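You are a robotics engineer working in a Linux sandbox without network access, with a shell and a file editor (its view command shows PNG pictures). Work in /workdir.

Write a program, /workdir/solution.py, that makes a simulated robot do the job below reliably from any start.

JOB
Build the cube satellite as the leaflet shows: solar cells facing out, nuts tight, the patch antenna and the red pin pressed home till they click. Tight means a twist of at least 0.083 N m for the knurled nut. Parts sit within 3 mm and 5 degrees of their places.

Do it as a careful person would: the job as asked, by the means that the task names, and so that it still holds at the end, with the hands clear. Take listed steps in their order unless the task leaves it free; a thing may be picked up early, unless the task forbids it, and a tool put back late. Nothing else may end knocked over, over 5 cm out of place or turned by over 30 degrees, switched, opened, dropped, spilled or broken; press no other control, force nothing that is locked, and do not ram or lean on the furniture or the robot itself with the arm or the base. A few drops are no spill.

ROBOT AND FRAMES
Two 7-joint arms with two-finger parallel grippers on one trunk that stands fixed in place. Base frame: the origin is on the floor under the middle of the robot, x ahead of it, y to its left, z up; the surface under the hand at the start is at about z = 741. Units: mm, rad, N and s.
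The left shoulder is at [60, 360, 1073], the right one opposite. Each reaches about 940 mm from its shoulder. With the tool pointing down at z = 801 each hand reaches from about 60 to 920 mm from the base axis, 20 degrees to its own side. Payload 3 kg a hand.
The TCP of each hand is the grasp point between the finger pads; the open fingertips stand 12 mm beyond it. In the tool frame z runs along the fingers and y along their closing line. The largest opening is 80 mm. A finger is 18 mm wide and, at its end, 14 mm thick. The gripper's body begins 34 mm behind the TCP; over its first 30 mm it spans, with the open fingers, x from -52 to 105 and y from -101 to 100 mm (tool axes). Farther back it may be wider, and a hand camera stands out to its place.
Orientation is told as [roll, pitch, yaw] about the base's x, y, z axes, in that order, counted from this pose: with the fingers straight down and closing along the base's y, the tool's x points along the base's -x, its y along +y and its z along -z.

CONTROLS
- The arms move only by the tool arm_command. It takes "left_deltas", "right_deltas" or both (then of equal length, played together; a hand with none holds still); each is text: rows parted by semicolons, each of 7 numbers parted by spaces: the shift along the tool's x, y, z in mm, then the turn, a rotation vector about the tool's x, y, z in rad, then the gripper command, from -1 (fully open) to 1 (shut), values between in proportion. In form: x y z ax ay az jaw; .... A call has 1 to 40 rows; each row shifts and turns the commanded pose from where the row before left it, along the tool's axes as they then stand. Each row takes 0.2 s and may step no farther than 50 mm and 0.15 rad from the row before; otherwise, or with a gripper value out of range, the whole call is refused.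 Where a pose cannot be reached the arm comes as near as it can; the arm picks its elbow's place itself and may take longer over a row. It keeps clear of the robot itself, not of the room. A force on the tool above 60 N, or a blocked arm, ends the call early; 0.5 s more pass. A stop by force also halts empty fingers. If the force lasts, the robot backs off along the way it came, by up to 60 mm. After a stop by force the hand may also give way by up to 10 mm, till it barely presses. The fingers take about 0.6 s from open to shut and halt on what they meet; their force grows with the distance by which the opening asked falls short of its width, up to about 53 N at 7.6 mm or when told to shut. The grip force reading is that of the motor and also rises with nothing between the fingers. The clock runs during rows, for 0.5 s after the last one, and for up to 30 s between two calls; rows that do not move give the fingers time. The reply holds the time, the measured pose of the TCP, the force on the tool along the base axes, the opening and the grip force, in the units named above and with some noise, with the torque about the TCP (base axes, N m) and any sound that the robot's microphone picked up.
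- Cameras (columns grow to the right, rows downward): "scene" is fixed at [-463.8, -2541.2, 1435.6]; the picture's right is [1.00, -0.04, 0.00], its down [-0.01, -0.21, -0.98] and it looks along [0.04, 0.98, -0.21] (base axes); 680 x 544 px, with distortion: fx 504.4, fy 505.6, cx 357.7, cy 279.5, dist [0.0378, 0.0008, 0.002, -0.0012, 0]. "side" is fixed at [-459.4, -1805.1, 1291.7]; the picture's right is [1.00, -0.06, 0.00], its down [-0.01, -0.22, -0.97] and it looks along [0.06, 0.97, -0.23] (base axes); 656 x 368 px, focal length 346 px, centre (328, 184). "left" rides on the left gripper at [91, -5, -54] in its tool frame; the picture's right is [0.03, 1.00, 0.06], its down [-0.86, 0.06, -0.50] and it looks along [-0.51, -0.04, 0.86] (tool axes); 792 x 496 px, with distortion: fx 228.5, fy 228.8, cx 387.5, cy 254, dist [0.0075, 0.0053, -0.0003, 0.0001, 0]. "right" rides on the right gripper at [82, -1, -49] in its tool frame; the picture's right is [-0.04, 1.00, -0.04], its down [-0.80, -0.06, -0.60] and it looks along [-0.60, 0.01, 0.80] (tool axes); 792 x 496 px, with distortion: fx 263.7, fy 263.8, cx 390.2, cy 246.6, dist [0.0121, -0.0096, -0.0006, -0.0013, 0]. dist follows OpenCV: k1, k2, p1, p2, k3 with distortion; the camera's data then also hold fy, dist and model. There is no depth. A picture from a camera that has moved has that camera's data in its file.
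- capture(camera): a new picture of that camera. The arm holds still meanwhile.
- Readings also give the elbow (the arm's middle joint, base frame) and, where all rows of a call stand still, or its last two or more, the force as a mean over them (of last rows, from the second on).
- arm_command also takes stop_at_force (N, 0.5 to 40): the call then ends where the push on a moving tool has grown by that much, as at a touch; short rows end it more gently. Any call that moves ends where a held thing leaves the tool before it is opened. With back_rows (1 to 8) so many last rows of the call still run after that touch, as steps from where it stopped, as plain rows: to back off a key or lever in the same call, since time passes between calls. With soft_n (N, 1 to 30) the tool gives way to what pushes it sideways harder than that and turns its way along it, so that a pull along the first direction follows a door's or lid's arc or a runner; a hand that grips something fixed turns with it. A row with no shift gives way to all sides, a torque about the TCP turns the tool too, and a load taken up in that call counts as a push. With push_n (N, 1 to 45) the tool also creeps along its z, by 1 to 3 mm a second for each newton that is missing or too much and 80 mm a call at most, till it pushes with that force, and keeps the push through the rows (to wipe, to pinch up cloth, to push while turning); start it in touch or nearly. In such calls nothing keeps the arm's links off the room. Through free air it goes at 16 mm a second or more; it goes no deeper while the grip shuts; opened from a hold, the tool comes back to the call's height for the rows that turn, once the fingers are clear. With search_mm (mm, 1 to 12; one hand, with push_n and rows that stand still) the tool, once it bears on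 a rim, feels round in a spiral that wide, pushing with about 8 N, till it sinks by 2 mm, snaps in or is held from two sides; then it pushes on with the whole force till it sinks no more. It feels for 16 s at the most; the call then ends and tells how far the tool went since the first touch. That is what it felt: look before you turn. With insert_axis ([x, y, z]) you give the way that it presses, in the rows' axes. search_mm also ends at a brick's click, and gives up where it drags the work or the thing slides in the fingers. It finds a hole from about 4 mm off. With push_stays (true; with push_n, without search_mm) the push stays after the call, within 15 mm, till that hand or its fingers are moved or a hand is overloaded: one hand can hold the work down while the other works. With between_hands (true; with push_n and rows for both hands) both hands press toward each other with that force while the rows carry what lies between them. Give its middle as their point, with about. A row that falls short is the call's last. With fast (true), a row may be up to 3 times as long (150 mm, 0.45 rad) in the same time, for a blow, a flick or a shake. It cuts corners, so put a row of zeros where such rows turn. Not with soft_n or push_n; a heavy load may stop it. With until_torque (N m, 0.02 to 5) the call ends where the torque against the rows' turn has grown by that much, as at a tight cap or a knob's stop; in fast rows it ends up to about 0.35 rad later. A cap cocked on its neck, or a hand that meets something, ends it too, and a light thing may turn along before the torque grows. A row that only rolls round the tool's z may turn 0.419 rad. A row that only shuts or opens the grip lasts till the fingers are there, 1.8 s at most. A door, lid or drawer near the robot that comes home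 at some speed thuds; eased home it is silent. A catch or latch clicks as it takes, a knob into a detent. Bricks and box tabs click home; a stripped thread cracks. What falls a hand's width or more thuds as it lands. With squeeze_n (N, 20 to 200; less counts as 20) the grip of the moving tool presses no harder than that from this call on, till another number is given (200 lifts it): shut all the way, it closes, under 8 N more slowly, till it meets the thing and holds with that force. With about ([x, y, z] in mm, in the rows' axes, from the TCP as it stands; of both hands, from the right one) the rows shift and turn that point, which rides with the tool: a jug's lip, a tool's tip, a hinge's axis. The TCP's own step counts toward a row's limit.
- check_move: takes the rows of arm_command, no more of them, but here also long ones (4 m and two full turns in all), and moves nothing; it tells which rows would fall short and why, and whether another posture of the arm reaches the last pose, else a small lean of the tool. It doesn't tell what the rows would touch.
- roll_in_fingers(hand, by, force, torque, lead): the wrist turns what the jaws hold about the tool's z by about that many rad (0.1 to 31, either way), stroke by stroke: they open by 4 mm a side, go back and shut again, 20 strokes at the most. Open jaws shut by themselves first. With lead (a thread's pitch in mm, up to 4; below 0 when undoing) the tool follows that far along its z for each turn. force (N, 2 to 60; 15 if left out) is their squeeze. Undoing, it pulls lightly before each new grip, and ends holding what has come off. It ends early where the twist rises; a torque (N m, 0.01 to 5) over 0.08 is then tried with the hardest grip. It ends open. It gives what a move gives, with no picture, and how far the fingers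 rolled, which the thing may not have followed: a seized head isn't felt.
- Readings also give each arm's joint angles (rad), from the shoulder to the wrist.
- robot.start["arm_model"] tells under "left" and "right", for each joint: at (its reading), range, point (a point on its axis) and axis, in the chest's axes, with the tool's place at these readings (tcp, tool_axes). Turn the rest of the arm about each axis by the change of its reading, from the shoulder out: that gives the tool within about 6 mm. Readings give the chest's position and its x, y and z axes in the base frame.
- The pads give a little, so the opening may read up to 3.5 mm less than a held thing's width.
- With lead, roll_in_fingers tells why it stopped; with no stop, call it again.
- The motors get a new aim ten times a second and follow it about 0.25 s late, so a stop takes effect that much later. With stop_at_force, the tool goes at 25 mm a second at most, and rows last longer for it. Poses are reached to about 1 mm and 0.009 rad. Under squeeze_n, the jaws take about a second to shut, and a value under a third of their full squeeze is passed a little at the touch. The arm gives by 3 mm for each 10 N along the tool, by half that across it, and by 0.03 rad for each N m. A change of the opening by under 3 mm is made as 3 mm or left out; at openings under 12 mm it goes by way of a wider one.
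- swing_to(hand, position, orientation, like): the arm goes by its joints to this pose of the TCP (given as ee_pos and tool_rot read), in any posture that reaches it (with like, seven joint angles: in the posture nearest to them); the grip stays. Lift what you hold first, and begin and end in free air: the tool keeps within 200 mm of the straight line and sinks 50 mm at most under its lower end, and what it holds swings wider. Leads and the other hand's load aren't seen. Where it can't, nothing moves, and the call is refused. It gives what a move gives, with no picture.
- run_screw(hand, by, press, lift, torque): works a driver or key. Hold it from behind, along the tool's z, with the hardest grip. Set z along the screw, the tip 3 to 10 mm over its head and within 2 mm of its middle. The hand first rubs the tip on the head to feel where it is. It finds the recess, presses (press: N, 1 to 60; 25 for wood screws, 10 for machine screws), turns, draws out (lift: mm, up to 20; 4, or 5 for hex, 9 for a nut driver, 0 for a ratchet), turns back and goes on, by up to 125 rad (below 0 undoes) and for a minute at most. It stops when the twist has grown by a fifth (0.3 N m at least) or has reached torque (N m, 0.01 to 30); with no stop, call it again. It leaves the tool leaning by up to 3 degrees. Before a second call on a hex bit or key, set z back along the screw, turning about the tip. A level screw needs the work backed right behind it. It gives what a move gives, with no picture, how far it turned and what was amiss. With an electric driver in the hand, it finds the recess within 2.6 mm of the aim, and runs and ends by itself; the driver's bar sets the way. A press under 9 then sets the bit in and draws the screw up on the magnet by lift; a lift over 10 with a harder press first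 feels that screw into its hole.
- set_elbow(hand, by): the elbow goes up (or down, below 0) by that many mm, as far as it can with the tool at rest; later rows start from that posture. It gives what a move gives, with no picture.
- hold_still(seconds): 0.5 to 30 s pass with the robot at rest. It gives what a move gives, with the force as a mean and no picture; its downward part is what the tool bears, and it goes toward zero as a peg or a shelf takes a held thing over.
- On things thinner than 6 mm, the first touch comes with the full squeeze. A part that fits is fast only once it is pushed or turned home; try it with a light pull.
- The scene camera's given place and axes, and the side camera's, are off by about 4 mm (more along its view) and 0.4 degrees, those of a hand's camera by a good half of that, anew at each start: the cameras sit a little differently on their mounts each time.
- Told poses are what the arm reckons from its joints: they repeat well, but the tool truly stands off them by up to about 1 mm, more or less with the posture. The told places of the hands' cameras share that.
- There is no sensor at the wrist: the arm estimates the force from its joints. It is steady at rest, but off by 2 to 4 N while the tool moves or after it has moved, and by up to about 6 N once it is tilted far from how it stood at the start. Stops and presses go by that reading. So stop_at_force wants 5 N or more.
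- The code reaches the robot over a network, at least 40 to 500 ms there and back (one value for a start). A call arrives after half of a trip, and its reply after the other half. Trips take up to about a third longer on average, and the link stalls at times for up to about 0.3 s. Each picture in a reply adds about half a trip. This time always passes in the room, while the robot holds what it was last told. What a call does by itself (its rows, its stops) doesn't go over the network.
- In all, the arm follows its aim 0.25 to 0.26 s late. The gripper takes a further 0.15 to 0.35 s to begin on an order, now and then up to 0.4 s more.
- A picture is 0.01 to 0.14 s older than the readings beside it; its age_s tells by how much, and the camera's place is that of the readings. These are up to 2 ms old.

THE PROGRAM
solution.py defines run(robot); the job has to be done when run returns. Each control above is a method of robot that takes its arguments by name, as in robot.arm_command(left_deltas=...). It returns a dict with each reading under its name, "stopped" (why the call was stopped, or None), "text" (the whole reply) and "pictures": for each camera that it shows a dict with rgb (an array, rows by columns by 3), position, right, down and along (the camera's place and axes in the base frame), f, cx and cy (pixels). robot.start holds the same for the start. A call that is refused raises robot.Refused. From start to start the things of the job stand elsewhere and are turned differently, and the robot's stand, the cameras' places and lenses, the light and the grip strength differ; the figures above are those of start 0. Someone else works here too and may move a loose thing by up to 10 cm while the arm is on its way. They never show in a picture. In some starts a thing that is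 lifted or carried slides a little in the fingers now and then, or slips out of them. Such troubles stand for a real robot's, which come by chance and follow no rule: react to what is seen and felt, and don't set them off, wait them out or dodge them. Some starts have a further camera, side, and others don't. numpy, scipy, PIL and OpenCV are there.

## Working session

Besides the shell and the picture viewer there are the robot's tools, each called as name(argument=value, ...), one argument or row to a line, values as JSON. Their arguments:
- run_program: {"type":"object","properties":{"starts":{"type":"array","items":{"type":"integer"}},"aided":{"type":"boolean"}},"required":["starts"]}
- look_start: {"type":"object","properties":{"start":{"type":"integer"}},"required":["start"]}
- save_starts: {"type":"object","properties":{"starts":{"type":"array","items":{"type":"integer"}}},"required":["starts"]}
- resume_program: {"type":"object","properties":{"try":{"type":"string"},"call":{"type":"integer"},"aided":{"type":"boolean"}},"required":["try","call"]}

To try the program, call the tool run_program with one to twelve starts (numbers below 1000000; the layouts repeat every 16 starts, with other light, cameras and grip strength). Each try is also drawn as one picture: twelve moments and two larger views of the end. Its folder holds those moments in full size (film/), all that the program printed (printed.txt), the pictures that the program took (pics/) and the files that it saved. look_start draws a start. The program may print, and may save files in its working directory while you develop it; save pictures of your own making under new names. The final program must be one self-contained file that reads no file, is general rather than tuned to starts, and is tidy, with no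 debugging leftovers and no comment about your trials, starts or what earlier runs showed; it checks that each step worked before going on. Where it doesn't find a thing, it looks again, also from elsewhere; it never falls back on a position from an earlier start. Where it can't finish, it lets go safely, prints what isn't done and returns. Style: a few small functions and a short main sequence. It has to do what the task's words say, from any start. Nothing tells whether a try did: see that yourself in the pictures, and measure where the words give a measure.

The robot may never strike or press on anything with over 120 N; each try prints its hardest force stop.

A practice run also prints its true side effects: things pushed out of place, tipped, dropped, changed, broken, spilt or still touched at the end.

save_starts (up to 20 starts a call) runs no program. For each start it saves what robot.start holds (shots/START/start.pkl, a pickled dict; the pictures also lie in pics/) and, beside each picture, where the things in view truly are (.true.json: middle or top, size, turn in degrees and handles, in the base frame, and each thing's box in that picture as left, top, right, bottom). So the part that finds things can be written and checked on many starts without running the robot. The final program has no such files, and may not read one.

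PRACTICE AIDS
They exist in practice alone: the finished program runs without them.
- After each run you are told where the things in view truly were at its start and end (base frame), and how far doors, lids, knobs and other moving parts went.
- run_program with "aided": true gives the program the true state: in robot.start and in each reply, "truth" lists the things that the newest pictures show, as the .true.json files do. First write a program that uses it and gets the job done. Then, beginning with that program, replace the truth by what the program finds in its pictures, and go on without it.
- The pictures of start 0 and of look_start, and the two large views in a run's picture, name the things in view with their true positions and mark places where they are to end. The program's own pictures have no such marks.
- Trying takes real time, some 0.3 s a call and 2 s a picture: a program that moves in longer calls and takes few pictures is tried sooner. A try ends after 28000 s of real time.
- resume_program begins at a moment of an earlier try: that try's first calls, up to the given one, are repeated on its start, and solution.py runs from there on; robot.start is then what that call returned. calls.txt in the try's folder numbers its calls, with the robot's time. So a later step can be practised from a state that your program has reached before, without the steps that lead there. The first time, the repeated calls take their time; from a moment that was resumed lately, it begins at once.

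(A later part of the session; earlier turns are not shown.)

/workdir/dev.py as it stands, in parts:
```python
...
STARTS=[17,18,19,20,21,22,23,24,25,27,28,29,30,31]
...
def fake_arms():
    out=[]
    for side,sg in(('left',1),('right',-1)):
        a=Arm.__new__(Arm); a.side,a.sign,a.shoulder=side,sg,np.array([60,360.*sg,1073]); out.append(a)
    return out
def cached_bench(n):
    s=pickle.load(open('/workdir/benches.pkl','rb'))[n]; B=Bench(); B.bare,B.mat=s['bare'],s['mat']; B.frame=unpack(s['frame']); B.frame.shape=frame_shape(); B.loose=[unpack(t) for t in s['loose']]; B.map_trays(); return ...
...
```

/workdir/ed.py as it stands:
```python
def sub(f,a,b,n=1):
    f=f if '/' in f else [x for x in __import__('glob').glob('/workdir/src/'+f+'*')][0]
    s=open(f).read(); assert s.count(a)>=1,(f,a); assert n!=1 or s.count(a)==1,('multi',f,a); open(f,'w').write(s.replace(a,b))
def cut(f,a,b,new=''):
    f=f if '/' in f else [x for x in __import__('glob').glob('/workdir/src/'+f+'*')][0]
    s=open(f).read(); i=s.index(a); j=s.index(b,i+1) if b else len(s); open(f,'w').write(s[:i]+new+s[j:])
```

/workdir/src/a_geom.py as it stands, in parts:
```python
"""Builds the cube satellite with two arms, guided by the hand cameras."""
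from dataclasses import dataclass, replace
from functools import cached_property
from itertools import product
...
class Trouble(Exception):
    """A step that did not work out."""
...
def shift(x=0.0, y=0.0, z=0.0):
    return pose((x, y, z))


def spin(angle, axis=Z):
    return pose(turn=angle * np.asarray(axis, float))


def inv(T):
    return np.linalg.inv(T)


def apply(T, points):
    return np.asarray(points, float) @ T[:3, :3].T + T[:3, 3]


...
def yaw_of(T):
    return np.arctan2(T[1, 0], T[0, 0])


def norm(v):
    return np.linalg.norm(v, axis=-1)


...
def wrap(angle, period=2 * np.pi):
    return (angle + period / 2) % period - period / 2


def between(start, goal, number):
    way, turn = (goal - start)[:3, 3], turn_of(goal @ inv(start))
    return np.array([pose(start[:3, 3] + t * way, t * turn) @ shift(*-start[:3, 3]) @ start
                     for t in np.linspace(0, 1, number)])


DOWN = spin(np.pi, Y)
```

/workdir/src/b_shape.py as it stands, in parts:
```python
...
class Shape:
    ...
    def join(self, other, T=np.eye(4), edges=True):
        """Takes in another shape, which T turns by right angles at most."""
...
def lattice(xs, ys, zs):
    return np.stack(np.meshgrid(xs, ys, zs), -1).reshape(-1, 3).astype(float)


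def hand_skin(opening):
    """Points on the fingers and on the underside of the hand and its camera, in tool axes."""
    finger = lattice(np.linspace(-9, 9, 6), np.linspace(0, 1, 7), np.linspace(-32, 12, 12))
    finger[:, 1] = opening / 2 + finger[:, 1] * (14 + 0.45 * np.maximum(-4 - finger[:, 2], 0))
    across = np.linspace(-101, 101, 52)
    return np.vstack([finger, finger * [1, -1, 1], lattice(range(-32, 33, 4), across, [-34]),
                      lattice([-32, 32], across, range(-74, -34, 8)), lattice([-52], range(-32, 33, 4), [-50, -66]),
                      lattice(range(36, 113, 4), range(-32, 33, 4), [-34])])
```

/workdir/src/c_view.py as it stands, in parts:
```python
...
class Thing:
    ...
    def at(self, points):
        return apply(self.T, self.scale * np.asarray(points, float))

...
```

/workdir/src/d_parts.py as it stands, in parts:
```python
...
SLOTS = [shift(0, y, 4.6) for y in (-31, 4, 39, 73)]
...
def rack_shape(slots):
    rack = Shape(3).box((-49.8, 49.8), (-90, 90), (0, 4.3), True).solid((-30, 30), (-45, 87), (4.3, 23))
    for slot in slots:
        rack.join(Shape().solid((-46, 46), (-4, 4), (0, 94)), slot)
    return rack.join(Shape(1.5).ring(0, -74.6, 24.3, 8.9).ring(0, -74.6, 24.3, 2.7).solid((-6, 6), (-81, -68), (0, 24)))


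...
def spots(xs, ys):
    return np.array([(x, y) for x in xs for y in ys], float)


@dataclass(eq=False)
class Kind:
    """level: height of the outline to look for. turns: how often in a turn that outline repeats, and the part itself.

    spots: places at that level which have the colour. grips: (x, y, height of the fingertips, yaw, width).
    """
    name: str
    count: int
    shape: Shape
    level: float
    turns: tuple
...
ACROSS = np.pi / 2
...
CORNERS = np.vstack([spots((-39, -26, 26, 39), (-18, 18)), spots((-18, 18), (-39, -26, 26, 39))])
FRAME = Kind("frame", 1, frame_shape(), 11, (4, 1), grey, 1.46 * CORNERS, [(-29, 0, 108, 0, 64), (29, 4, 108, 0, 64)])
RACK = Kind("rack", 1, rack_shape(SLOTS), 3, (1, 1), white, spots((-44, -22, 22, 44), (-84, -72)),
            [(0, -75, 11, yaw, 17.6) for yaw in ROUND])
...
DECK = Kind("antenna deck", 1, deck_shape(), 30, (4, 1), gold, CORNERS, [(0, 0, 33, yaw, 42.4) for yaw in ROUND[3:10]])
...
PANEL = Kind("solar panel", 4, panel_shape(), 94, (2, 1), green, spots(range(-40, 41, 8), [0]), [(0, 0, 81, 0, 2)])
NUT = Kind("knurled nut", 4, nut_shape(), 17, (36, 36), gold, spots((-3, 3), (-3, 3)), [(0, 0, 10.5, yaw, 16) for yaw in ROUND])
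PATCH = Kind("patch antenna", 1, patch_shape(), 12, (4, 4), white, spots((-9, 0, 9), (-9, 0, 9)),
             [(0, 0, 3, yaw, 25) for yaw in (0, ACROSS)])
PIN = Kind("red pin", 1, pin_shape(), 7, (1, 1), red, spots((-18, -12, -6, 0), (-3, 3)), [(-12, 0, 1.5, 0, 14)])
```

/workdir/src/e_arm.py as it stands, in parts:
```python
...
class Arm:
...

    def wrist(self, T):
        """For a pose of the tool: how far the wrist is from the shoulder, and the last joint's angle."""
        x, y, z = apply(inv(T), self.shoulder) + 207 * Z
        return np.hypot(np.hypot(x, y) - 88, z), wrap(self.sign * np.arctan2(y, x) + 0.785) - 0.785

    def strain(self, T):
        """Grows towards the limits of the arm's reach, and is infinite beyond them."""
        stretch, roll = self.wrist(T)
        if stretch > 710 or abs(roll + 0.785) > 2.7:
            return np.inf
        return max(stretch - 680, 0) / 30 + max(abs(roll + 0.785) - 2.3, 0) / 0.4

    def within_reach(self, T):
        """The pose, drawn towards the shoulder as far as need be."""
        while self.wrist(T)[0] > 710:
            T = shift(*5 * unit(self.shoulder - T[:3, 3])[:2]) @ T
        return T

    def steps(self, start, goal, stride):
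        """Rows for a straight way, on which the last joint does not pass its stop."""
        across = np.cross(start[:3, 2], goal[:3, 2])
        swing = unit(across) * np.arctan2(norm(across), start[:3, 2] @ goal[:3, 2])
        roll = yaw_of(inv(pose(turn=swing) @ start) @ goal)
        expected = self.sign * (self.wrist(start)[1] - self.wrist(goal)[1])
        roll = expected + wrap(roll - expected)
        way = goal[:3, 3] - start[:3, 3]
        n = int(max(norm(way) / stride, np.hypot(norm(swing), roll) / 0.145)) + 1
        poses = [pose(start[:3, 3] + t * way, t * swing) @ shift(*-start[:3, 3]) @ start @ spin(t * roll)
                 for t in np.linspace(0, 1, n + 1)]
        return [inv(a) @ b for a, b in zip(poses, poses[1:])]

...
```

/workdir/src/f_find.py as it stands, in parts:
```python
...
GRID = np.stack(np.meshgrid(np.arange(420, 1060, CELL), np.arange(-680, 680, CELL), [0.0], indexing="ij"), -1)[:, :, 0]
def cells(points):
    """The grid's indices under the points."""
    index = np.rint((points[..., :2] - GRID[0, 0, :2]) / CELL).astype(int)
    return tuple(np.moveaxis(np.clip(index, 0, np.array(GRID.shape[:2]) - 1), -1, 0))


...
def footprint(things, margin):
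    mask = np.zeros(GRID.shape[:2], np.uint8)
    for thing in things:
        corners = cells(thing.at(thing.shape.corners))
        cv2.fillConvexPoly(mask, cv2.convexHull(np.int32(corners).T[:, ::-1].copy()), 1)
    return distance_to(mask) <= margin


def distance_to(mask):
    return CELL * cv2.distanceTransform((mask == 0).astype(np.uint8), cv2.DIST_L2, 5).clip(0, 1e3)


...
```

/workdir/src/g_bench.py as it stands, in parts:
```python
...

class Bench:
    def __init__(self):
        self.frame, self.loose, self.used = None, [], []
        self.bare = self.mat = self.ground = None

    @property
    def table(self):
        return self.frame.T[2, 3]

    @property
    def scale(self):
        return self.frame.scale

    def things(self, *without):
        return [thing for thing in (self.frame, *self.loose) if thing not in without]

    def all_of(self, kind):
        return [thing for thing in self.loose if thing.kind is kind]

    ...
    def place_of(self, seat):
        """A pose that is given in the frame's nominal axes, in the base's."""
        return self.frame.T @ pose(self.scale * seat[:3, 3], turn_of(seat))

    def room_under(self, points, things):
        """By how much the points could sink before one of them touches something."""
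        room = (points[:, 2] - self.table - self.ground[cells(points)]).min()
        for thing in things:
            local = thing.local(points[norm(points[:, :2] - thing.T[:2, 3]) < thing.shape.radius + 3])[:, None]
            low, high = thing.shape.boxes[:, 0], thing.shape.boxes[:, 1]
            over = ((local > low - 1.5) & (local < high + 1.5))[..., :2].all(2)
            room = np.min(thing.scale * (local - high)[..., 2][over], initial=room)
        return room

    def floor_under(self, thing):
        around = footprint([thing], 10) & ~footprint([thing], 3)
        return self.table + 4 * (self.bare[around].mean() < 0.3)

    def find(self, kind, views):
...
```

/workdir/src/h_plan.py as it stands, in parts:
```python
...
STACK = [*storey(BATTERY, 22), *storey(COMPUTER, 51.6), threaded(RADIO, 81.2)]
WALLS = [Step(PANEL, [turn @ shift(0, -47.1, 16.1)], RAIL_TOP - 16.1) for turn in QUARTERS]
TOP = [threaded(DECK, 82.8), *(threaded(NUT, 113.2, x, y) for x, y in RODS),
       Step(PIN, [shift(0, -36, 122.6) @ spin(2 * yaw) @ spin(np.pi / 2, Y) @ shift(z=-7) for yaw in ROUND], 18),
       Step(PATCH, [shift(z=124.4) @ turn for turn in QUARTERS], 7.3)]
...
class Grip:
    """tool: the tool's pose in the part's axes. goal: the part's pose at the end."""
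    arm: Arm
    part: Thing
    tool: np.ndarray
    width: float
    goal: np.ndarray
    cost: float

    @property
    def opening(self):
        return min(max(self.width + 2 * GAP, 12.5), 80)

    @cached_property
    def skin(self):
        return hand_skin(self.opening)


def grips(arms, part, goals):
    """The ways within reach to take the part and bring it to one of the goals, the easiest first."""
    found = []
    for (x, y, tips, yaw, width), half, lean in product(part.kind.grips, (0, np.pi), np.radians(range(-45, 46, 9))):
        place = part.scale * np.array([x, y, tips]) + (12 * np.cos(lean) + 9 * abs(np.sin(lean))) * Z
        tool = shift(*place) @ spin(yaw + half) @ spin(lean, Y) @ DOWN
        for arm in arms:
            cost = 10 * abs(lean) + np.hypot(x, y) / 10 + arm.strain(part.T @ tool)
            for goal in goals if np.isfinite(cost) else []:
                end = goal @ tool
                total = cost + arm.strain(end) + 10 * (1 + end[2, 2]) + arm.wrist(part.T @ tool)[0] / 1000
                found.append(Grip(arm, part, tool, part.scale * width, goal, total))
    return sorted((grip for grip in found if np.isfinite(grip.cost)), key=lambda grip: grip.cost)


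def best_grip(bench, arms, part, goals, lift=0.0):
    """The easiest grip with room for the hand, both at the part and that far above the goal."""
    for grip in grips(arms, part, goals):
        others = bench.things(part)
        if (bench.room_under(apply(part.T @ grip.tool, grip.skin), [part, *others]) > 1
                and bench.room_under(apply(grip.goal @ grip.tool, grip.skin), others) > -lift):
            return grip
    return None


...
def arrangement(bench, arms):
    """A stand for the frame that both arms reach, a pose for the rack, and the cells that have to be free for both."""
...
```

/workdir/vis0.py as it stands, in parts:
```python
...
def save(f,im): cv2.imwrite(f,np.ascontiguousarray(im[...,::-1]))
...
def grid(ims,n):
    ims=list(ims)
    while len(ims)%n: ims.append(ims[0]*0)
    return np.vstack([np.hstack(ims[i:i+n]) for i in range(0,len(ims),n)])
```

View /workdir/v/t.png

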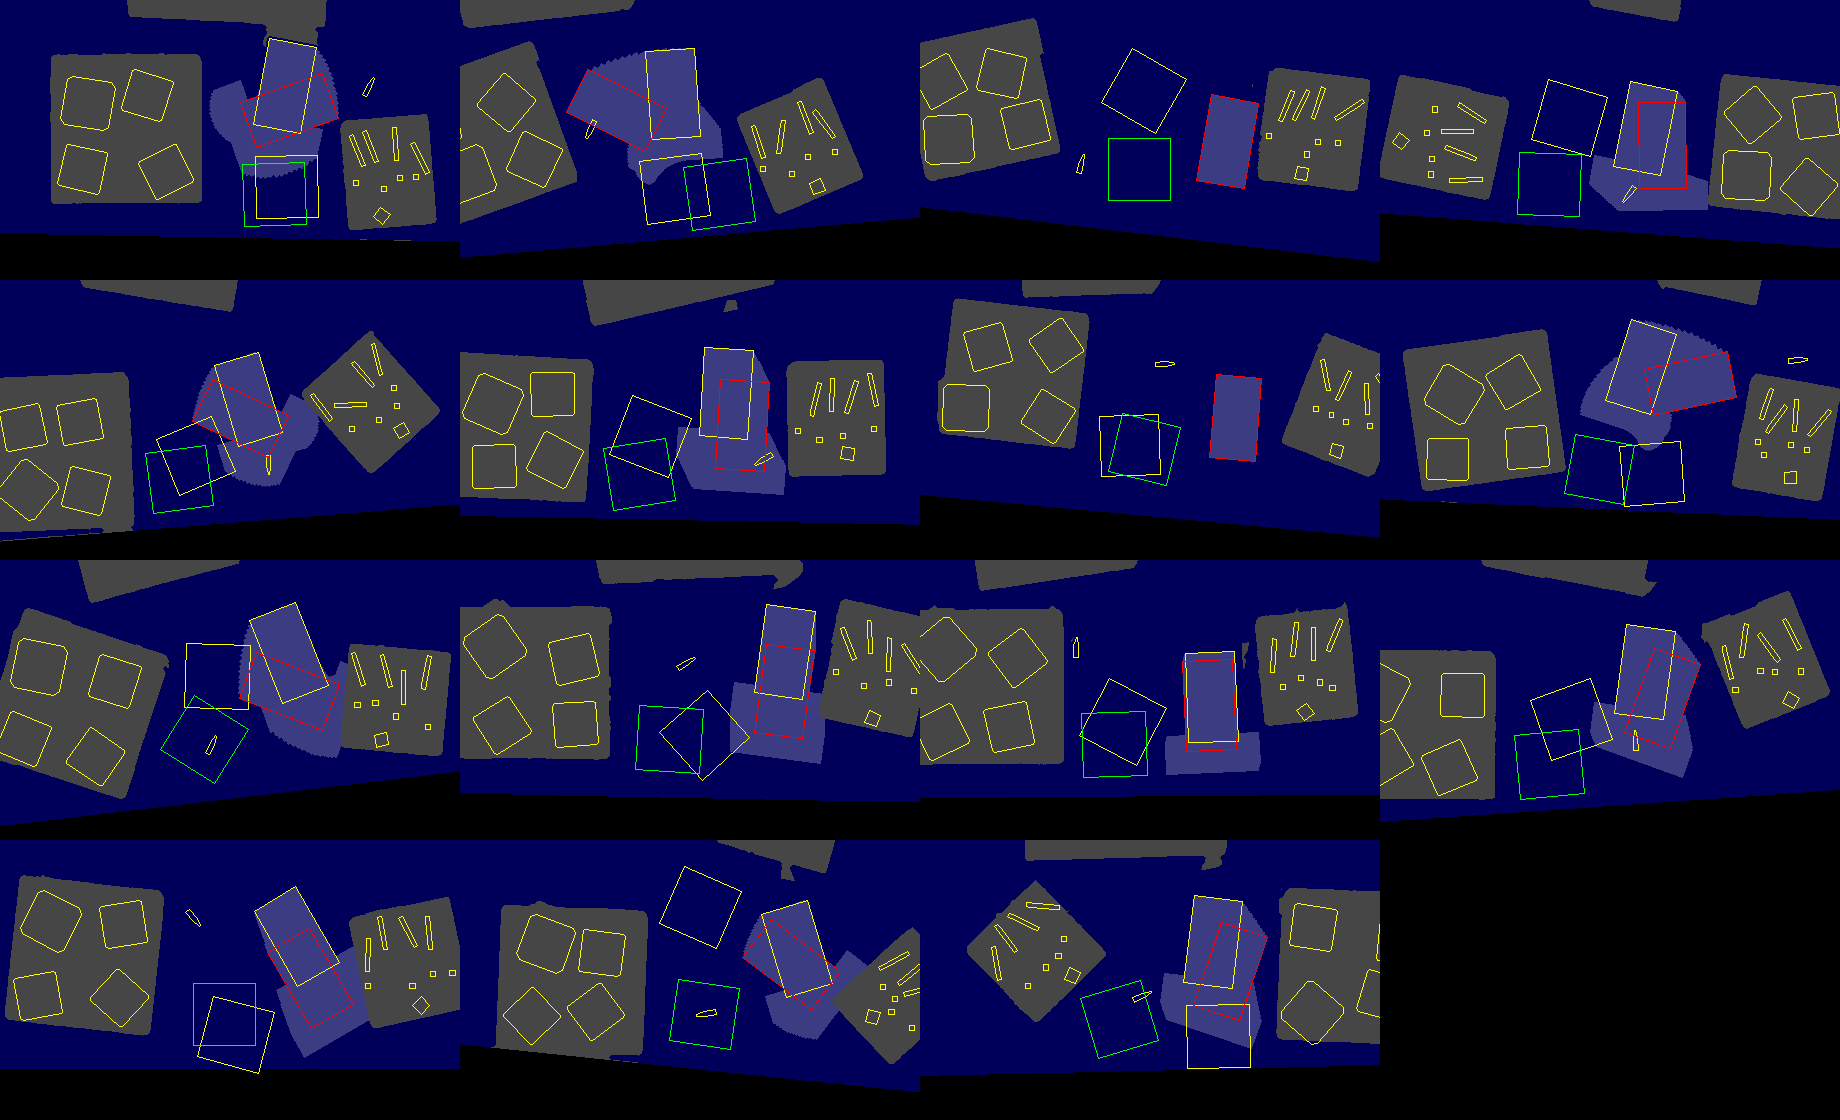

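```bash
cd /workdir && cp -r src src_ctx3 && cat > /tmp/e1.py <<'EOF'
import sys; sys.path.insert(0,'/workdir')
from ed import *
sub('a_','from dataclasses import dataclass, replace\n','from contextlib import contextmanager\nfrom dataclasses import dataclass, field, replace\n')
sub('d_','''grey, 1.46 * CORNERS, [(-29, 0, 108, 0, 64), (29, 4, 108, 0, 64)])''','''grey, 1.46 * CORNERS,
             [(-29, 0, 109, 0, 64), (29, 4, 109, 0, 64), (0, -24, 109, 1.63, 70), (0, 28, 109, 1.63, 70)])''')
sub('d_','''[(0, 0, 3, yaw, 25) for yaw in (0, ACROSS)])''','''[(*aside * spin(yaw)[:2, 0], tips, yaw, 25) for yaw in (0, ACROSS) for aside, tips in ((0, 3), (-6, 3), (6, 3), (0, 9))])''')
sub('d_','''spots((-18, -12, -6, 0), (-3, 3)), [(-12, 0, 1.5, 0, 14)])''','''spots((-18, -12, -6, 0), (-3, 3)),
           [(-12, 0, 1.5, 0, 14), (0, 0, 1.5, ACROSS, 42)])''')
sub('g_','''class Bench:
    def __init__(self):
        self.frame, self.loose, self.used = None, [], []
        self.bare = self.mat = self.ground = None
''','''@dataclass
class Bench:
    """used: the kinds of the parts that are built in. bare, mat, ground: maps on the grid."""
    frame: Thing = None
    loose: list = field(default_factory=list)
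    used: list = field(default_factory=list)
    bare: np.ndarray = None
    mat: np.ndarray = None
    ground: np.ndarray = None
''')
sub('g_','''    def things(self, *without):''','''    @property
    def rack(self):
        return self.all_of(RACK)[0]

    def copy(self):
        return replace(self, frame=replace(self.frame), loose=[replace(thing) for thing in self.loose])

    def things(self, *without):''')
sub('h_','cost = 10 * abs(lean) + np.hypot(x, y) / 10 + arm.strain','cost = 10 * abs(lean) + np.hypot(x, y) / 10 + (tips - part.kind.grips[0][2]) / 2 + arm.strain')
cut('h_','def best_grip(',None,'''def roomy_grips(bench, arms, part, goals, lift=0.0):
    """The grips with room for the hand, both at the part and that far above the goal."""
    others = bench.things(part)
    for grip in grips(arms, part, goals):
        if (bench.room_under(apply(part.T @ grip.tool, grip.skin), [part, *others]) > 1
                and bench.room_under(apply(grip.goal @ grip.tool, grip.skin), others) > -lift):
            yield grip


def grip_for(bench, arms, step, parts=None):
    """The easiest grip by which the step can be done, or None."""
    goals = [bench.place_of(seat) for seat in step.seats]
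    lift = max(bench.scale * step.entry - 15, 0)
    choices = [next(roomy_grips(bench, arms, part, goals, lift), None) for part in parts or bench.all_of(step.kind)]
    return min(filter(None, choices), key=lambda grip: grip.cost, default=None)


# ---------------------------------------------------------------- bringing things within reach

@contextmanager
def imagined(thing, T):
    thing.T, real = T, thing.T
    try:
        yield
    finally:
        thing.T = real


def soles(thing, poses):
    """For each of the poses, points that cover the thing's underside."""
    corners = thing.scale * thing.shape.corners
    sole = lattice(*np.linspace(corners.min(0), corners.max(0), 15).T[:2], [0])
    return sole @ poses[:, :3, :3].transpose(0, 2, 1) + poses[:, None, :3, 3]


def effort(thing, poses):
    return norm(soles(thing, poses) - soles(thing, thing.T[None])).mean(1)


def shoulder_distances(arms, poses):
    return np.array([norm(poses[:, :2, 3] - arm.shoulder[:2]) for arm in arms])


def poses_on_mat(bench, thing, turns, pitch):
    """Poses of the thing all over the mat, turned from its own by these angles."""
    places = GRID[::pitch, ::pitch][bench.mat[::pitch, ::pitch]] + bench.table * Z
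    poses = np.tile([spin(yaw_of(thing.T) + turn) for turn in np.radians(turns)], (len(places), 1, 1, 1))
    poses[..., :3, 3] = places[:, None]
    return poses.reshape(-1, 4, 4)


def free_poses(bench, arms, thing, blocked=False):
    """Poses within reach to put the thing down in, the roomy and near ones first."""
    poses = poses_on_mat(bench, thing, range(-180, 180, 45) if thing is not bench.frame else (-30, 0, 30), 18)
    poses = poses[shoulder_distances(arms, poses).min(0) < 840]
    free = distance_to(footprint(bench.things(thing), 0) | (bench.ground > 0) | ~bench.mat | blocked)
    room = free[cells(soles(thing, poses))].min(1)
    cost = effort(thing, poses) + 4 * np.maximum(90 - room, 0) + 3 * np.maximum(shoulder_distances(arms, poses).min(0) - 740, 0)
    return poses[room > 10][cost[room > 10].argsort()][:120]


def clearance(bench, grip):
    """How much room there is under the hand and the part on the level way to the goal."""
    way = between(grip.part.T, grip.goal, 13)
    if not all(np.isfinite(grip.arm.strain(T @ grip.tool)) for T in way):
        return -np.inf
    points = [*soles(grip.part, way), *(apply(T @ grip.tool, grip.skin) for T in way)]
    return bench.room_under(np.vstack(points), bench.things(grip.part))


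def drag_to(bench, arms, goal):
    """The grip by which the rack can be slid to the goal, or None."""
    return next((grip for grip in roomy_grips(bench, arms, bench.rack, [goal]) if clearance(bench, grip) > -1), None)


def carry_to(bench, arms, thing, poses, useful=lambda: True):
    """The grip that brings the thing to the first of the poses in which it is useful."""
    for T in poses:
        with imagined(thing, T):
            if not useful():
                continue
        for grip in roomy_grips(bench, arms, thing, [T]):
            if np.isfinite(clearance(bench, grip)):
                return grip
    raise Trouble(f"there is no way to bring the {thing.kind.name} to a better place")


def rack_lanes(bench, arms):
    """Poses to which the rack can be slid so that its panels are in reach, each with the cells that it passes."""
    rack, lanes = bench.rack, []
    free = distance_to((bench.ground > 0) | ~bench.mat) + 10 * footprint([rack], 2)
    poses = np.concatenate([[rack.T], poses_on_mat(bench, rack, range(-72, 73, 12), 7)])
    for slot in SLOTS:
        far = shoulder_distances(arms, poses @ shift(*rack.scale * slot[:3, 3])).min(0)
        poses = poses[far < np.where(effort(rack, poses) > 0, 778, 788)]
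    for T in poses[effort(rack, poses).argsort()]:
        way = between(rack.T, T, 13)
        if free[cells(soles(rack, way))].min() > 6 and all(effort(replace(rack, T=T), old[None]) > 25 for old, _ in lanes):
            lanes.append((T, footprint([replace(rack, T=T) for T in way], 0)))
            if len(lanes) == 60:
                break
    return lanes


def arrangements(bench, arms):
    """Stands for the frame that both arms reach, each with a pose and lane for the rack; the likely best first."""
    frame, rack = bench.frame, bench.rack
    stands = np.concatenate([[frame.T], poses_on_mat(bench, frame, range(-45, 45, 15), 5)])
    stands = stands[shoulder_distances(arms, stands).max(0) < 780]
    under, moved = cells(soles(frame, stands)), effort(frame, stands)
    parts = distance_to(footprint(bench.things(frame, rack), 0))
    base = (np.maximum(shoulder_distances(arms, stands).max(0) - 725, 0) ** 2 / 100 + 0.01 * moved + 6 * (moved > 0)
            + 0.05 * np.maximum(90 - parts[under].min(1), 0))
    plans = []
    for T, lane in rack_lanes(bench, arms):
        room = distance_to(lane | (bench.ground > 0) | ~bench.mat)[under].min(1)
        cost = base + 150 / (room + 0.1) + 0.03 * effort(rack, T[None]) + 8 * (np.minimum(parts[under].min(1), parts[lane].min()) < 10)
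        plans.append((cost.min(), stands[cost.argmin()], T, lane))
    return sorted(plans, key=lambda plan: plan[0])


def rearranging(bench, arms, stand, goal, lane):
    """Yields the grips, one after the other, that bring the frame to the stand and the rack to its goal."""
    frame, needed = bench.frame, lane | footprint([replace(bench.frame, T=stand)], 0)
    for part in bench.things(frame, bench.rack):
        if (footprint([part], 10) & needed).any():
            yield carry_to(bench, arms, part, free_poses(bench, arms, part, needed))
    if effort(bench.rack, goal[None]) > 1:
        if (footprint([frame], 5) & lane).any() or not drag_to(bench, arms, goal):
            yield carry_to(bench, arms, frame, [stand, *free_poses(bench, arms, frame, lane)], lambda: drag_to(bench, arms, goal))
        yield drag_to(bench, arms, goal)
    if effort(frame, stand[None]) > 6:
        yield carry_to(bench, arms, frame, [stand])


def rehearse(bench, arms, stand, goal, lane):
    """How hard the job would be with this arrangement."""
    bench, home, cost = bench.copy(), bench.rack.T, 0.0
    try:
        for grip in rearranging(bench, arms, stand, goal, lane):
            grip.part.T, cost = grip.goal, cost + 3
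    except Trouble:
        return np.inf
    bench.rack.shape, full = rack_shape([]), bench.rack.shape
    cost += 100 * bool(effort(bench.rack, home[None]) > 25 and not drag_to(bench, arms, home))
    bench.rack.shape = full
    for step in STACK + TOP[:-2]:
        grip = grip_for(bench, arms, step)
        cost += grip.cost if grip else 50
        bench.loose = bench.things(bench.frame, grip and grip.part)
    return cost


def best_arrangement(bench, arms):
    best, least = None, np.inf
    for cost, *plan in arrangements(bench, arms)[:20]:
        if cost + 20 < least:
            cost += rehearse(bench, arms, *plan)
            best, least = (plan, cost) if cost < least else (best, least)
    if not best:
        raise Trouble("there is no room for the frame and the rack within reach")
    return best
''')
EOF
python3 /tmp/e1.py && cat > u3.py <<'EOF'
from dev import *
import time
A=fake_arms()
def outl(im,t,c):
    cs=cells(t.at(t.shape.corners)); cv2.polylines(im,[cv2.convexHull(np.int32(cs).T[:,::-1].copy())],True,c)
def d(g): return '--' if g is None else '%s%.0f'%(g.arm.side[0],g.cost)
def play(B):
    t0=time.time(); row=[]; ok=True
    im=np.zeros(B.mat.shape+(3,),np.uint8); im[B.mat]=(0,0,90); im[B.ground>0]=(70,70,70)
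    for t in B.things(): outl(im,t,(255,255,0))
    try:
        plan=best_arrangement(B,A); row+=['%.0fs'%(time.time()-t0),str(shoulder_distances(A,plan[0][None]).T[0].round())]; home=B.rack.T
        for g in rearranging(B,A,*plan):
            g.part.T=g.goal; outl(im,g.part,(255,0,255)); row+=['>'+g.part.kind.name[:3],d(g)]
        outl(im,B.frame,(0,255,0)); outl(im,B.rack,(255,0,0)); row+=['|']
        for st in STACK+WALLS+TOP:
            if st.kind is PANEL:
                slot,*behind=SLOTS[B.used.count(PANEL):]; B.rack.shape=rack_shape(behind); B.loose.append(Thing(PANEL.shape,B.rack.T@shift(*B.scale*slot[:3,3]),B.scale,PANEL))
            if st.kind is DECK and effort(B.rack,home[None])>1:
                g=drag_to(B,A,home); row+=['<rack',d(g)]
                if g: B.rack.T=home
                elif effort(B.rack,home[None])>25: ok=False
            g=grip_for(B,A,st)
            if not g:
                p=B.all_of(st.kind)[0]; g=carry_to(B,A,p,free_poses(B,A,p),lambda:grip_for(B,A,st,[p])); p.T=g.goal; outl(im,p,(0,255,255)); row+=['>',d(g)]; g=grip_for(B,A,st)
            row+=[st.kind.name[:2]+':'+d(g)]; B.loose.remove(g.part); B.used.append(st.kind)
            seat=min(st.seats,key=lambda s:abs(B.place_of(s)-g.goal).sum())
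            if st.kind not in(NUT,PIN): B.frame.shape.join(st.kind.shape,seat)
            else: B.frame.shape.join(st.kind.shape,st.seats[0])
    except Trouble as e: row+=['TROUBLE',str(e)]; ok=False
    return ok,' '.join(row)+' %.0fs'%(time.time()-t0),im[::-1,::-1][20:-20,110:-110]
if __name__=='__main__':
    ims=[]
    for n in [int(a) for a in sys.argv[1:]] or [0]+STARTS:
        ok,row,im=play(cached_bench(n)); print(n,row,flush=True); ims.append(im)
    save('v/t.png',grid(ims,4))
EOF
export OMP_NUM_THREADS=1; timeout 560 python3 u3.py
```

```text
0 16s [726. 631.] >fra r3 >rac r9 >fra r3 | ba:l16 sp:r1 sp:r1 co:l1 sp:r1 sp:r1 ra:l1 so:r1 so:r1 so:r1 so:r1 <rack r9 an:l1 kn:r1 kn:r1 kn:r1 kn:r1 re:r12 pa:r3 19s
17 75s [631. 726.] >red l1 >fra l3 >rac l10 >fra l3 | ba:l2 sp:r1 sp:r1 co:l1 sp:r1 sp:r1 ra:l1 so:l1 so:l1 so:l1 so:l1 <rack l10 an:l1 kn:r1 kn:r1 kn:r1 kn:r1 re:l12 pa:r1 79s
18 48s [707. 727.] >rac r8 >fra l6 | ba:l18 sp:r1 sp:r1 co:l3 sp:r1 sp:r1 ra:l1 so:r1 so:r1 so:r1 so:r1 <rack r8 an:l1 kn:r1 kn:r1 kn:r1 kn:r1 > l2 re:l12 pa:r1 52s
19 5s [653. 736.] >rac r8 >fra l3 | ba:r1 sp:l1 sp:l1 co:r1 sp:l1 sp:l1 ra:r1 so:r1 so:r1 > r1 so:r1 so:r1 <rack r8 an:r1 kn:l1 kn:l1 kn:l1 kn:l1 > l11 re:r12 pa:l1 8s
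20 5s [626. 712.] >fra l3 >rac r8 | ba:l1 sp:r1 sp:r1 co:l1 sp:r1 sp:r3 ra:l0 so:r1 so:r1 so:l1 so:l1 <rack r8 an:l0 kn:r1 kn:r1 kn:r1 kn:r1 re:r18 pa:r1 8s
21 9s [635. 720.] >fra l3 >rac r8 >fra l3 | ba:l1 sp:r1 sp:r1 co:l1 sp:r1 sp:r1 ra:l1 so:r1 so:r1 so:r2 so:r1 <rack r8 an:l1 kn:r1 kn:r1 kn:r1 kn:r1 re:r12 pa:r1 14s
22 28s [712. 722.] >fra l3 | ba:l5 sp:r1 sp:r1 co:l10 sp:r1 sp:r1 ra:l1 so:r1 so:r1 so:r2 so:r1 an:l1 kn:r1 kn:r1 kn:r1 kn:r1 > r7 re:r12 pa:r1 38s
23 6s [724. 662.] >fra r3 >rac r10 >fra r3 | ba:l1 sp:r1 sp:r1 co:l1 sp:r1 sp:r1 ra:l1 so:r1 so:r1 so:r1 so:r1 <rack r10 an:l1 kn:r1 kn:r1 kn:r1 kn:r1 > r3 re:r13 pa:r0 20s
24 6s [680. 721.] >red l2 >rac r8 >fra l4 | ba:l1 sp:r1 sp:r1 co:l1 sp:r1 sp:r3 ra:l0 so:l8 so:r1 so:r1 so:r1 <rack r8 an:l1 kn:r1 kn:r1 kn:r1 kn:r1 > r1 re:r12 pa:r1 11s
25 5s [723. 692.] >rac r8 | ba:l1 sp:r1 sp:r1 co:l1 sp:r3 sp:r3 ra:l1 so:r1 so:r1 so:r1 so:r1 <rack r8 an:l1 kn:r1 kn:r1 kn:r1 kn:r1 > r8 re:l12 pa:r1 12s
27 13s [680. 721.] >rac r8 >fra l3 | ba:l1 sp:r1 sp:r2 co:l1 sp:r3 sp:r3 ra:l2 so:r1 so:r1 so:r1 so:r1 <rack r8 an:l1 kn:r1 kn:r1 kn:r1 kn:r1 TROUBLE there is no way to bring the red pin to a better place 98s
28 100s [626. 732.] >red r5 >fra l3 >rac r8 | ba:l1 sp:r1 sp:r2 co:l0 sp:r3 sp:r3 ra:l0 so:l7 so:r1 so:r1 so:r1 <rack r8 an:l1 kn:r1 kn:r1 kn:r1 kn:r1 re:r13 pa:r4 103s
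29 8s [712. 722.] >fra r3 >rac r8 | ba:l3 sp:r1 sp:r1 co:l1 sp:r1 sp:r1 ra:l1 so:r1 so:r4 so:r1 so:r1 <rack r8 an:l3 kn:r1 kn:r1 kn:r1 kn:r1 TROUBLE there is no way to bring the red pin to a better place 67s
30 5s [724. 694.] >red r1 >rac r8 >fra l12 | ba:l1 sp:r1 sp:r1 co:l1 sp:r1 sp:r1 ra:l1 so:r1 so:r1 so:r1 so:r1 <rack r8 an:l1 kn:r1 kn:r1 kn:r1 kn:r1 > r1 re:r12 pa:r1 12s
```

```bash
cd /workdir && cat > /tmp/d1.py <<'EOF'
from u3 import *
for n in [0]+STARTS:
    B=cached_bench(n); p=B.all_of(PIN)[0]; print(n,'frame',B.frame.T[:2,3].round(),'front dir %.0f'%np.degrees(wrap(yaw_of(B.frame.T)-ACROSS)),'rack',B.rack.T[:2,3].round(),'%.0f'%np.degrees(wrap(yaw_of(B.rack.T)+ACROSS)),'pin',p.T[:2,3].round(),'%.0f'%np.degrees(yaw_of(p.T)), 's %.3f'%B.scale)
B=cached_bench(27)
for st in STACK+WALLS+TOP[:-2]: B.frame.shape.join(st.kind.shape,st.seats[0])
p=B.all_of(PIN)[0]; p.T=shift(700,-150,B.table); B.loose=[p]
goals=[B.place_of(s) for s in TOP[-2].seats]
for yaw in range(0,360,45):
    p.T=shift(700,-200,B.table)@spin(np.radians(yaw))
    gs=grips(A,p,goals); ok=list(roomy_grips(B,A,p,goals,2))
    print(yaw,len(gs),len(ok),[(g.arm.side[0],round(g.cost,1),round(np.degrees(wrap(np.arctan2(*(-(g.goal@g.tool)[1::-1,2]))-yaw_of(B.frame.T)+ACROSS)))) for g in ok[:8]])
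EOF
export OMP_NUM_THREADS=1; PYTHONPATH=. python3 /tmp/d1.py
```

```text
Traceback (most recent call last):
  File "/tmp/d1.py", line 1, in <module>
    from u3 import *
  File "/workdir/u3.py", line 1, in <module>
    from dev import *
  File "/workdir/dev.py", line 2, in <module>
    for _f in sorted(glob.glob('/workdir/src/*.py')): exec(compile(open(_f).read(),_f,'exec'))
                                                      ~~~~^^^^^^^^^^^^^^^^^^^^^^^^^^^^^^^^^^^^
  File "/workdir/src/a_geom.py", line 7, in <module>
    import cv2
ModuleNotFoundError: No module named 'cv2'
```

```bash
cd /workdir && cp /tmp/d1.py d1.py && export OMP_NUM_THREADS=1; python3 d1.py
```

```text
0 frame [ 645. -115.] front dir 1 rack [ 847. -111.] -11 pin [ 846. -279.] -29 s 0.968
17 frame [641.  29.] front dir 98 rack [830.  33.] 4 pin [761. 198.] 155 s 0.980
18 frame [838.  11.] front dir -120 rack [ 735. -157.] -10 pin [692. 136.] -15 s 0.964
19 frame [782.  80.] front dir 163 rack [761. -71.] -11 pin [630. -38.] 143 s 0.961
20 frame [668.  68.] front dir -67 rack [781. -38.] 17 pin [649. -78.] -179 s 0.936
21 frame [705.  78.] front dir 159 rack [792. -74.] -4 pin [ 660. -148.] 122 s 0.983
22 frame [688.  39.] front dir -178 rack [ 743. -173.] -4 pin [851. -30.] -87 s 0.924
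23 frame [631. -85.] front dir 5 rack [844. -63.] -18 pin [ 858. -377.] -85 s 0.944
24 frame [786.  24.] front dir -2 rack [ 833. -119.] 21 pin [650.  35.] -27 s 0.991
25 frame [668. -30.] front dir 132 rack [ 836. -190.] -8 pin [812.   6.] -57 s 0.988
27 frame [695.  53.] front dir -118 rack [ 745. -124.] 2 pin [845. 146.] -3 s 0.997
28 frame [699.  77.] front dir 20 rack [795. -72.] -8 pin [658. -52.] 4 s 0.994
29 frame [629. -13.] front dir -105 rack [ 825. -135.] 30 pin [862.  71.] -140 s 0.971
30 frame [885. -21.] front dir -24 rack [ 801. -215.] 17 pin [672. -34.] 101 s 0.964
31 frame [ 626. -138.] front dir -89 rack [ 814. -128.] -7 pin [708.  13.] -66 s 0.974
0 267 25 [('r', np.float64(11.7), 0), ('r', np.float64(11.7), 0), ('r', np.float64(11.8), 0), ('r', np.float64(11.8), 0), ('r', np.float64(11.8), 30), ('r', np.float64(11.8), 30), ('r', np.float64(11.8), 0), ('r', np.float64(11.9), 0)]
45 215 0 []
90 232 20 [('r', np.float64(11.8), 0), ('r', np.float64(11.8), 0), ('r', np.float64(11.8), 30), ('r', np.float64(12.0), 0), ('r', np.float64(12.1), 0), ('r', np.float64(12.1), 30), ('r', np.float64(12.1), 0), ('r', np.float64(12.2), 60)]
135 201 0 []
180 210 14 [('r', np.float64(11.8), 0), ('r', np.float64(11.8), 0), ('r', np.float64(11.8), 0), ('r', np.float64(11.8), 0), ('r', np.float64(11.9), 30), ('r', np.float64(11.9), 30), ('r', np.float64(11.9), 0), ('r', np.float64(12.1), 0)]
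225 204 9 [('r', np.float64(11.8), 0), ('r', np.float64(11.8), 0), ('r', np.float64(11.9), 30), ('r', np.float64(11.9), 0), ('r', np.float64(12.1), 0), ('r', np.float64(13.3), 60), ('r', np.float64(13.3), 0), ('r', np.float64(13.3), -60)]
270 238 20 [('r', np.float64(11.8), 0), ('r', np.float64(11.8), 0), ('r', np.float64(11.9), 30), ('r', np.float64(11.9), 0), ('r', np.float64(12.0), 0), ('r', np.float64(12.2), 60), ('r', np.float64(12.2), 0), ('r', np.float64(12.2), -60)]
315 240 27 [('r', np.float64(11.8), 0), ('r', np.float64(11.8), 0), ('r', np.float64(11.8), 0), ('r', np.float64(11.8), 0), ('r', np.float64(11.8), 30), ('r', np.float64(11.8), 30), ('r', np.float64(11.8), 0), ('r', np.float64(11.9), 0)]
```

```bash
cd /workdir && cat > /tmp/e1.py <<'EOF'
import sys; sys.path.insert(0,'/workdir')
from ed import *
sub('a_','from functools import cached_property','from functools import cached_property, lru_cache')
cut('b_','def hand_skin(',None,'''@lru_cache
def hand_skin(opening):
    """Points on the fingers, the hand, its camera and the wrist, in tool axes."""
    finger = lattice(np.linspace(-9, 9, 6), np.linspace(0, 1, 7), np.linspace(-32, 12, 12))
    finger[:, 1] = opening / 2 + finger[:, 1] * (14 + 0.45 * np.maximum(-4 - finger[:, 2], 0))
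    across, middle = np.linspace(-101, 101, 52), range(-32, 33, 4)
    return np.vstack([finger, finger * [1, -1, 1], lattice(middle, across, [-34]), lattice(range(36, 113, 4), middle, [-34]),
                      lattice([-32, 32], across, range(-106, -34, 8)), lattice([-52], middle, [-50, -66, -82, -98]),
                      lattice([-60, 60], range(-48, 49, 8), range(-250, -100, 12))])
''')
cut('e_','    def wrist(','    def within_reach','''    def wrist(self, T):
        """For poses of the tool: how far the wrist is from the shoulder, and the last joint's angle from its middle."""
        x, y, z = np.moveaxis(inv(T)[..., :3, :] @ [*self.shoulder, 1] + 207 * Z, -1, 0)
        return np.hypot(np.hypot(x, y) - 88, z), wrap(-np.arctan2(y, x) - 0.785 * self.sign)

    def strain(self, T):
        """Grows towards the limits of the arm's reach, and is infinite beyond them."""
        stretch, roll = self.wrist(T)
        strain = np.maximum(stretch - 680, 0) / 30 + np.maximum(abs(roll) - 2.3, 0) / 0.4
        return np.where((stretch > 710) | (abs(roll) > 2.7), np.inf, strain)

''')
sub('e_','expected = self.sign * (self.wrist(start)[1] - self.wrist(goal)[1])','expected = self.wrist(goal)[1] - self.wrist(start)[1]')
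sub('h_','''    @cached_property
    def skin''','''    @property
    def skin''')
cut('h_','def grips(','def roomy_grips','''@lru_cache
def holds(kind, scale):
    """The tool's poses in the axes of such a part, with the widths there and how awkward they are."""
    found = []
    for (x, y, tips, yaw, width), half, lean in product(kind.grips, (0, np.pi), np.radians(range(-45, 46, 9))):
        place = scale * np.array([x, y, tips]) + (12 * np.cos(lean) + 9 * abs(np.sin(lean))) * Z
        found.append((shift(*place) @ spin(yaw + half) @ spin(lean, Y) @ DOWN, scale * width,
                      10 * abs(lean) + np.hypot(x, y) / 10 + (tips - kind.grips[0][2]) / 4))
    return [np.array(column) for column in zip(*found)]


def grips(arms, part, goals):
    """The ways within reach to take the part and bring it to one of the goals, the easiest first."""
    tools, widths, awkward = holds(part.kind, part.scale)
    found = []
    for arm, goal in product(arms, goals):
        starts, ends = part.T @ tools, goal @ tools
        cost = awkward + arm.strain(starts) + arm.strain(ends) + 10 * (1 + ends[:, 2, 2]) + arm.wrist(starts)[0] / 1000
        found += [Grip(arm, part, tools[i], widths[i], goal, cost[i])
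                  for i in np.flatnonzero(np.isfinite(cost) & (ends[:, 2, 2] < -0.69))]
    return sorted(found, key=lambda grip: grip.cost)


''')
sub('h_','''else (-30, 0, 30), 18)''','''else (-30, 0, 30), 25)''')
sub('h_','''.argsort()][:120]''','''.argsort()][:500]''')
cut('g_','    def room_under','    def floor_under','''    def room_under(self, points, things):
        """By how much the points could sink before one of them touches something."""
        room = (points[:, 2] - self.table - self.ground[cells(points)]).min()
        for thing in things:
            low, high = thing.shape.boxes[:, 0], thing.shape.boxes[:, 1]
            near = points[points[:, 2] < thing.T[2, 3] + high[:, 2].max() + room]
            near = near[norm(near[:, :2] - thing.T[:2, 3]) < thing.shape.radius + 3]
            if len(near):
                local = thing.local(near)[:, None]
                over = ((local[..., :2] > low[:, :2] - 1.5) & (local[..., :2] < high[:, :2] + 1.5)).all(2)
                room = np.min(thing.scale * (local[..., 2] - high[:, 2])[over], initial=room)
        return room

''')
EOF
python3 /tmp/e1.py; export OMP_NUM_THREADS=1; timeout 560 python3 u3.py | sed 's/ [a-z][a-z]:[lr][0-3]\b//g'
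```

```text
0 8s [726. 631.] >fra r3 >rac r9 >fra r3 | ba:l11 <rack r9 re:r13 9s
17 11s [613. 731.] >fra r3 >rac l9 >fra r3 | ba:l9 <rack l10 > l1 re:l14 12s
18 21s [707. 727.] >rac r8 >fra l6 | ba:l13 <rack r8 > l3 re:l14 23s
19 4s [653. 736.] >rac r8 >fra l3 | > r1 <rack r8 > r1 re:r13 5s
20 4s [626. 712.] >fra l3 >rac r8 | <rack r8 TROUBLE there is no way to bring the red pin to a better place 23s
21 5s [635. 720.] >fra l3 >rac r8 >fra l3 | <rack r8 re:r13 6s
22 10s [712. 722.] >fra l3 | ba:l5 co:l10 TROUBLE there is no way to bring the red pin to a better place 29s
23 4s [724. 662.] >fra l3 >rac r10 >fra l3 | <rack r10 TROUBLE there is no way to bring the red pin to a better place 21s
24 4s [680. 721.] >red r2 >rac r8 >fra l4 | so:l8 <rack r8 re:l13 5s
25 4s [723. 692.] >rac r8 | <rack r8 TROUBLE there is no way to bring the red pin to a better place 19s
27 6s [680. 721.] >rac r8 >fra l3 | <rack r8 TROUBLE there is no way to bring the red pin to a better place 20s
28 33s [626. 732.] >red r5 >fra l3 >rac r8 | so:l7 <rack r8 re:r13 34s
29 5s [712. 722.] >fra r3 >rac r8 | so:r4 <rack r8 TROUBLE there is no way to bring the red pin to a better place 18s
30 4s [724. 694.] >red r1 >rac r8 >fra l12 | <rack r8 > r1 re:r13 4s
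31 15s [694. 724.] >red l1 >fra r3 >rac r8 | sp:l5 <rack r8 > l2 re:r13 15s
```

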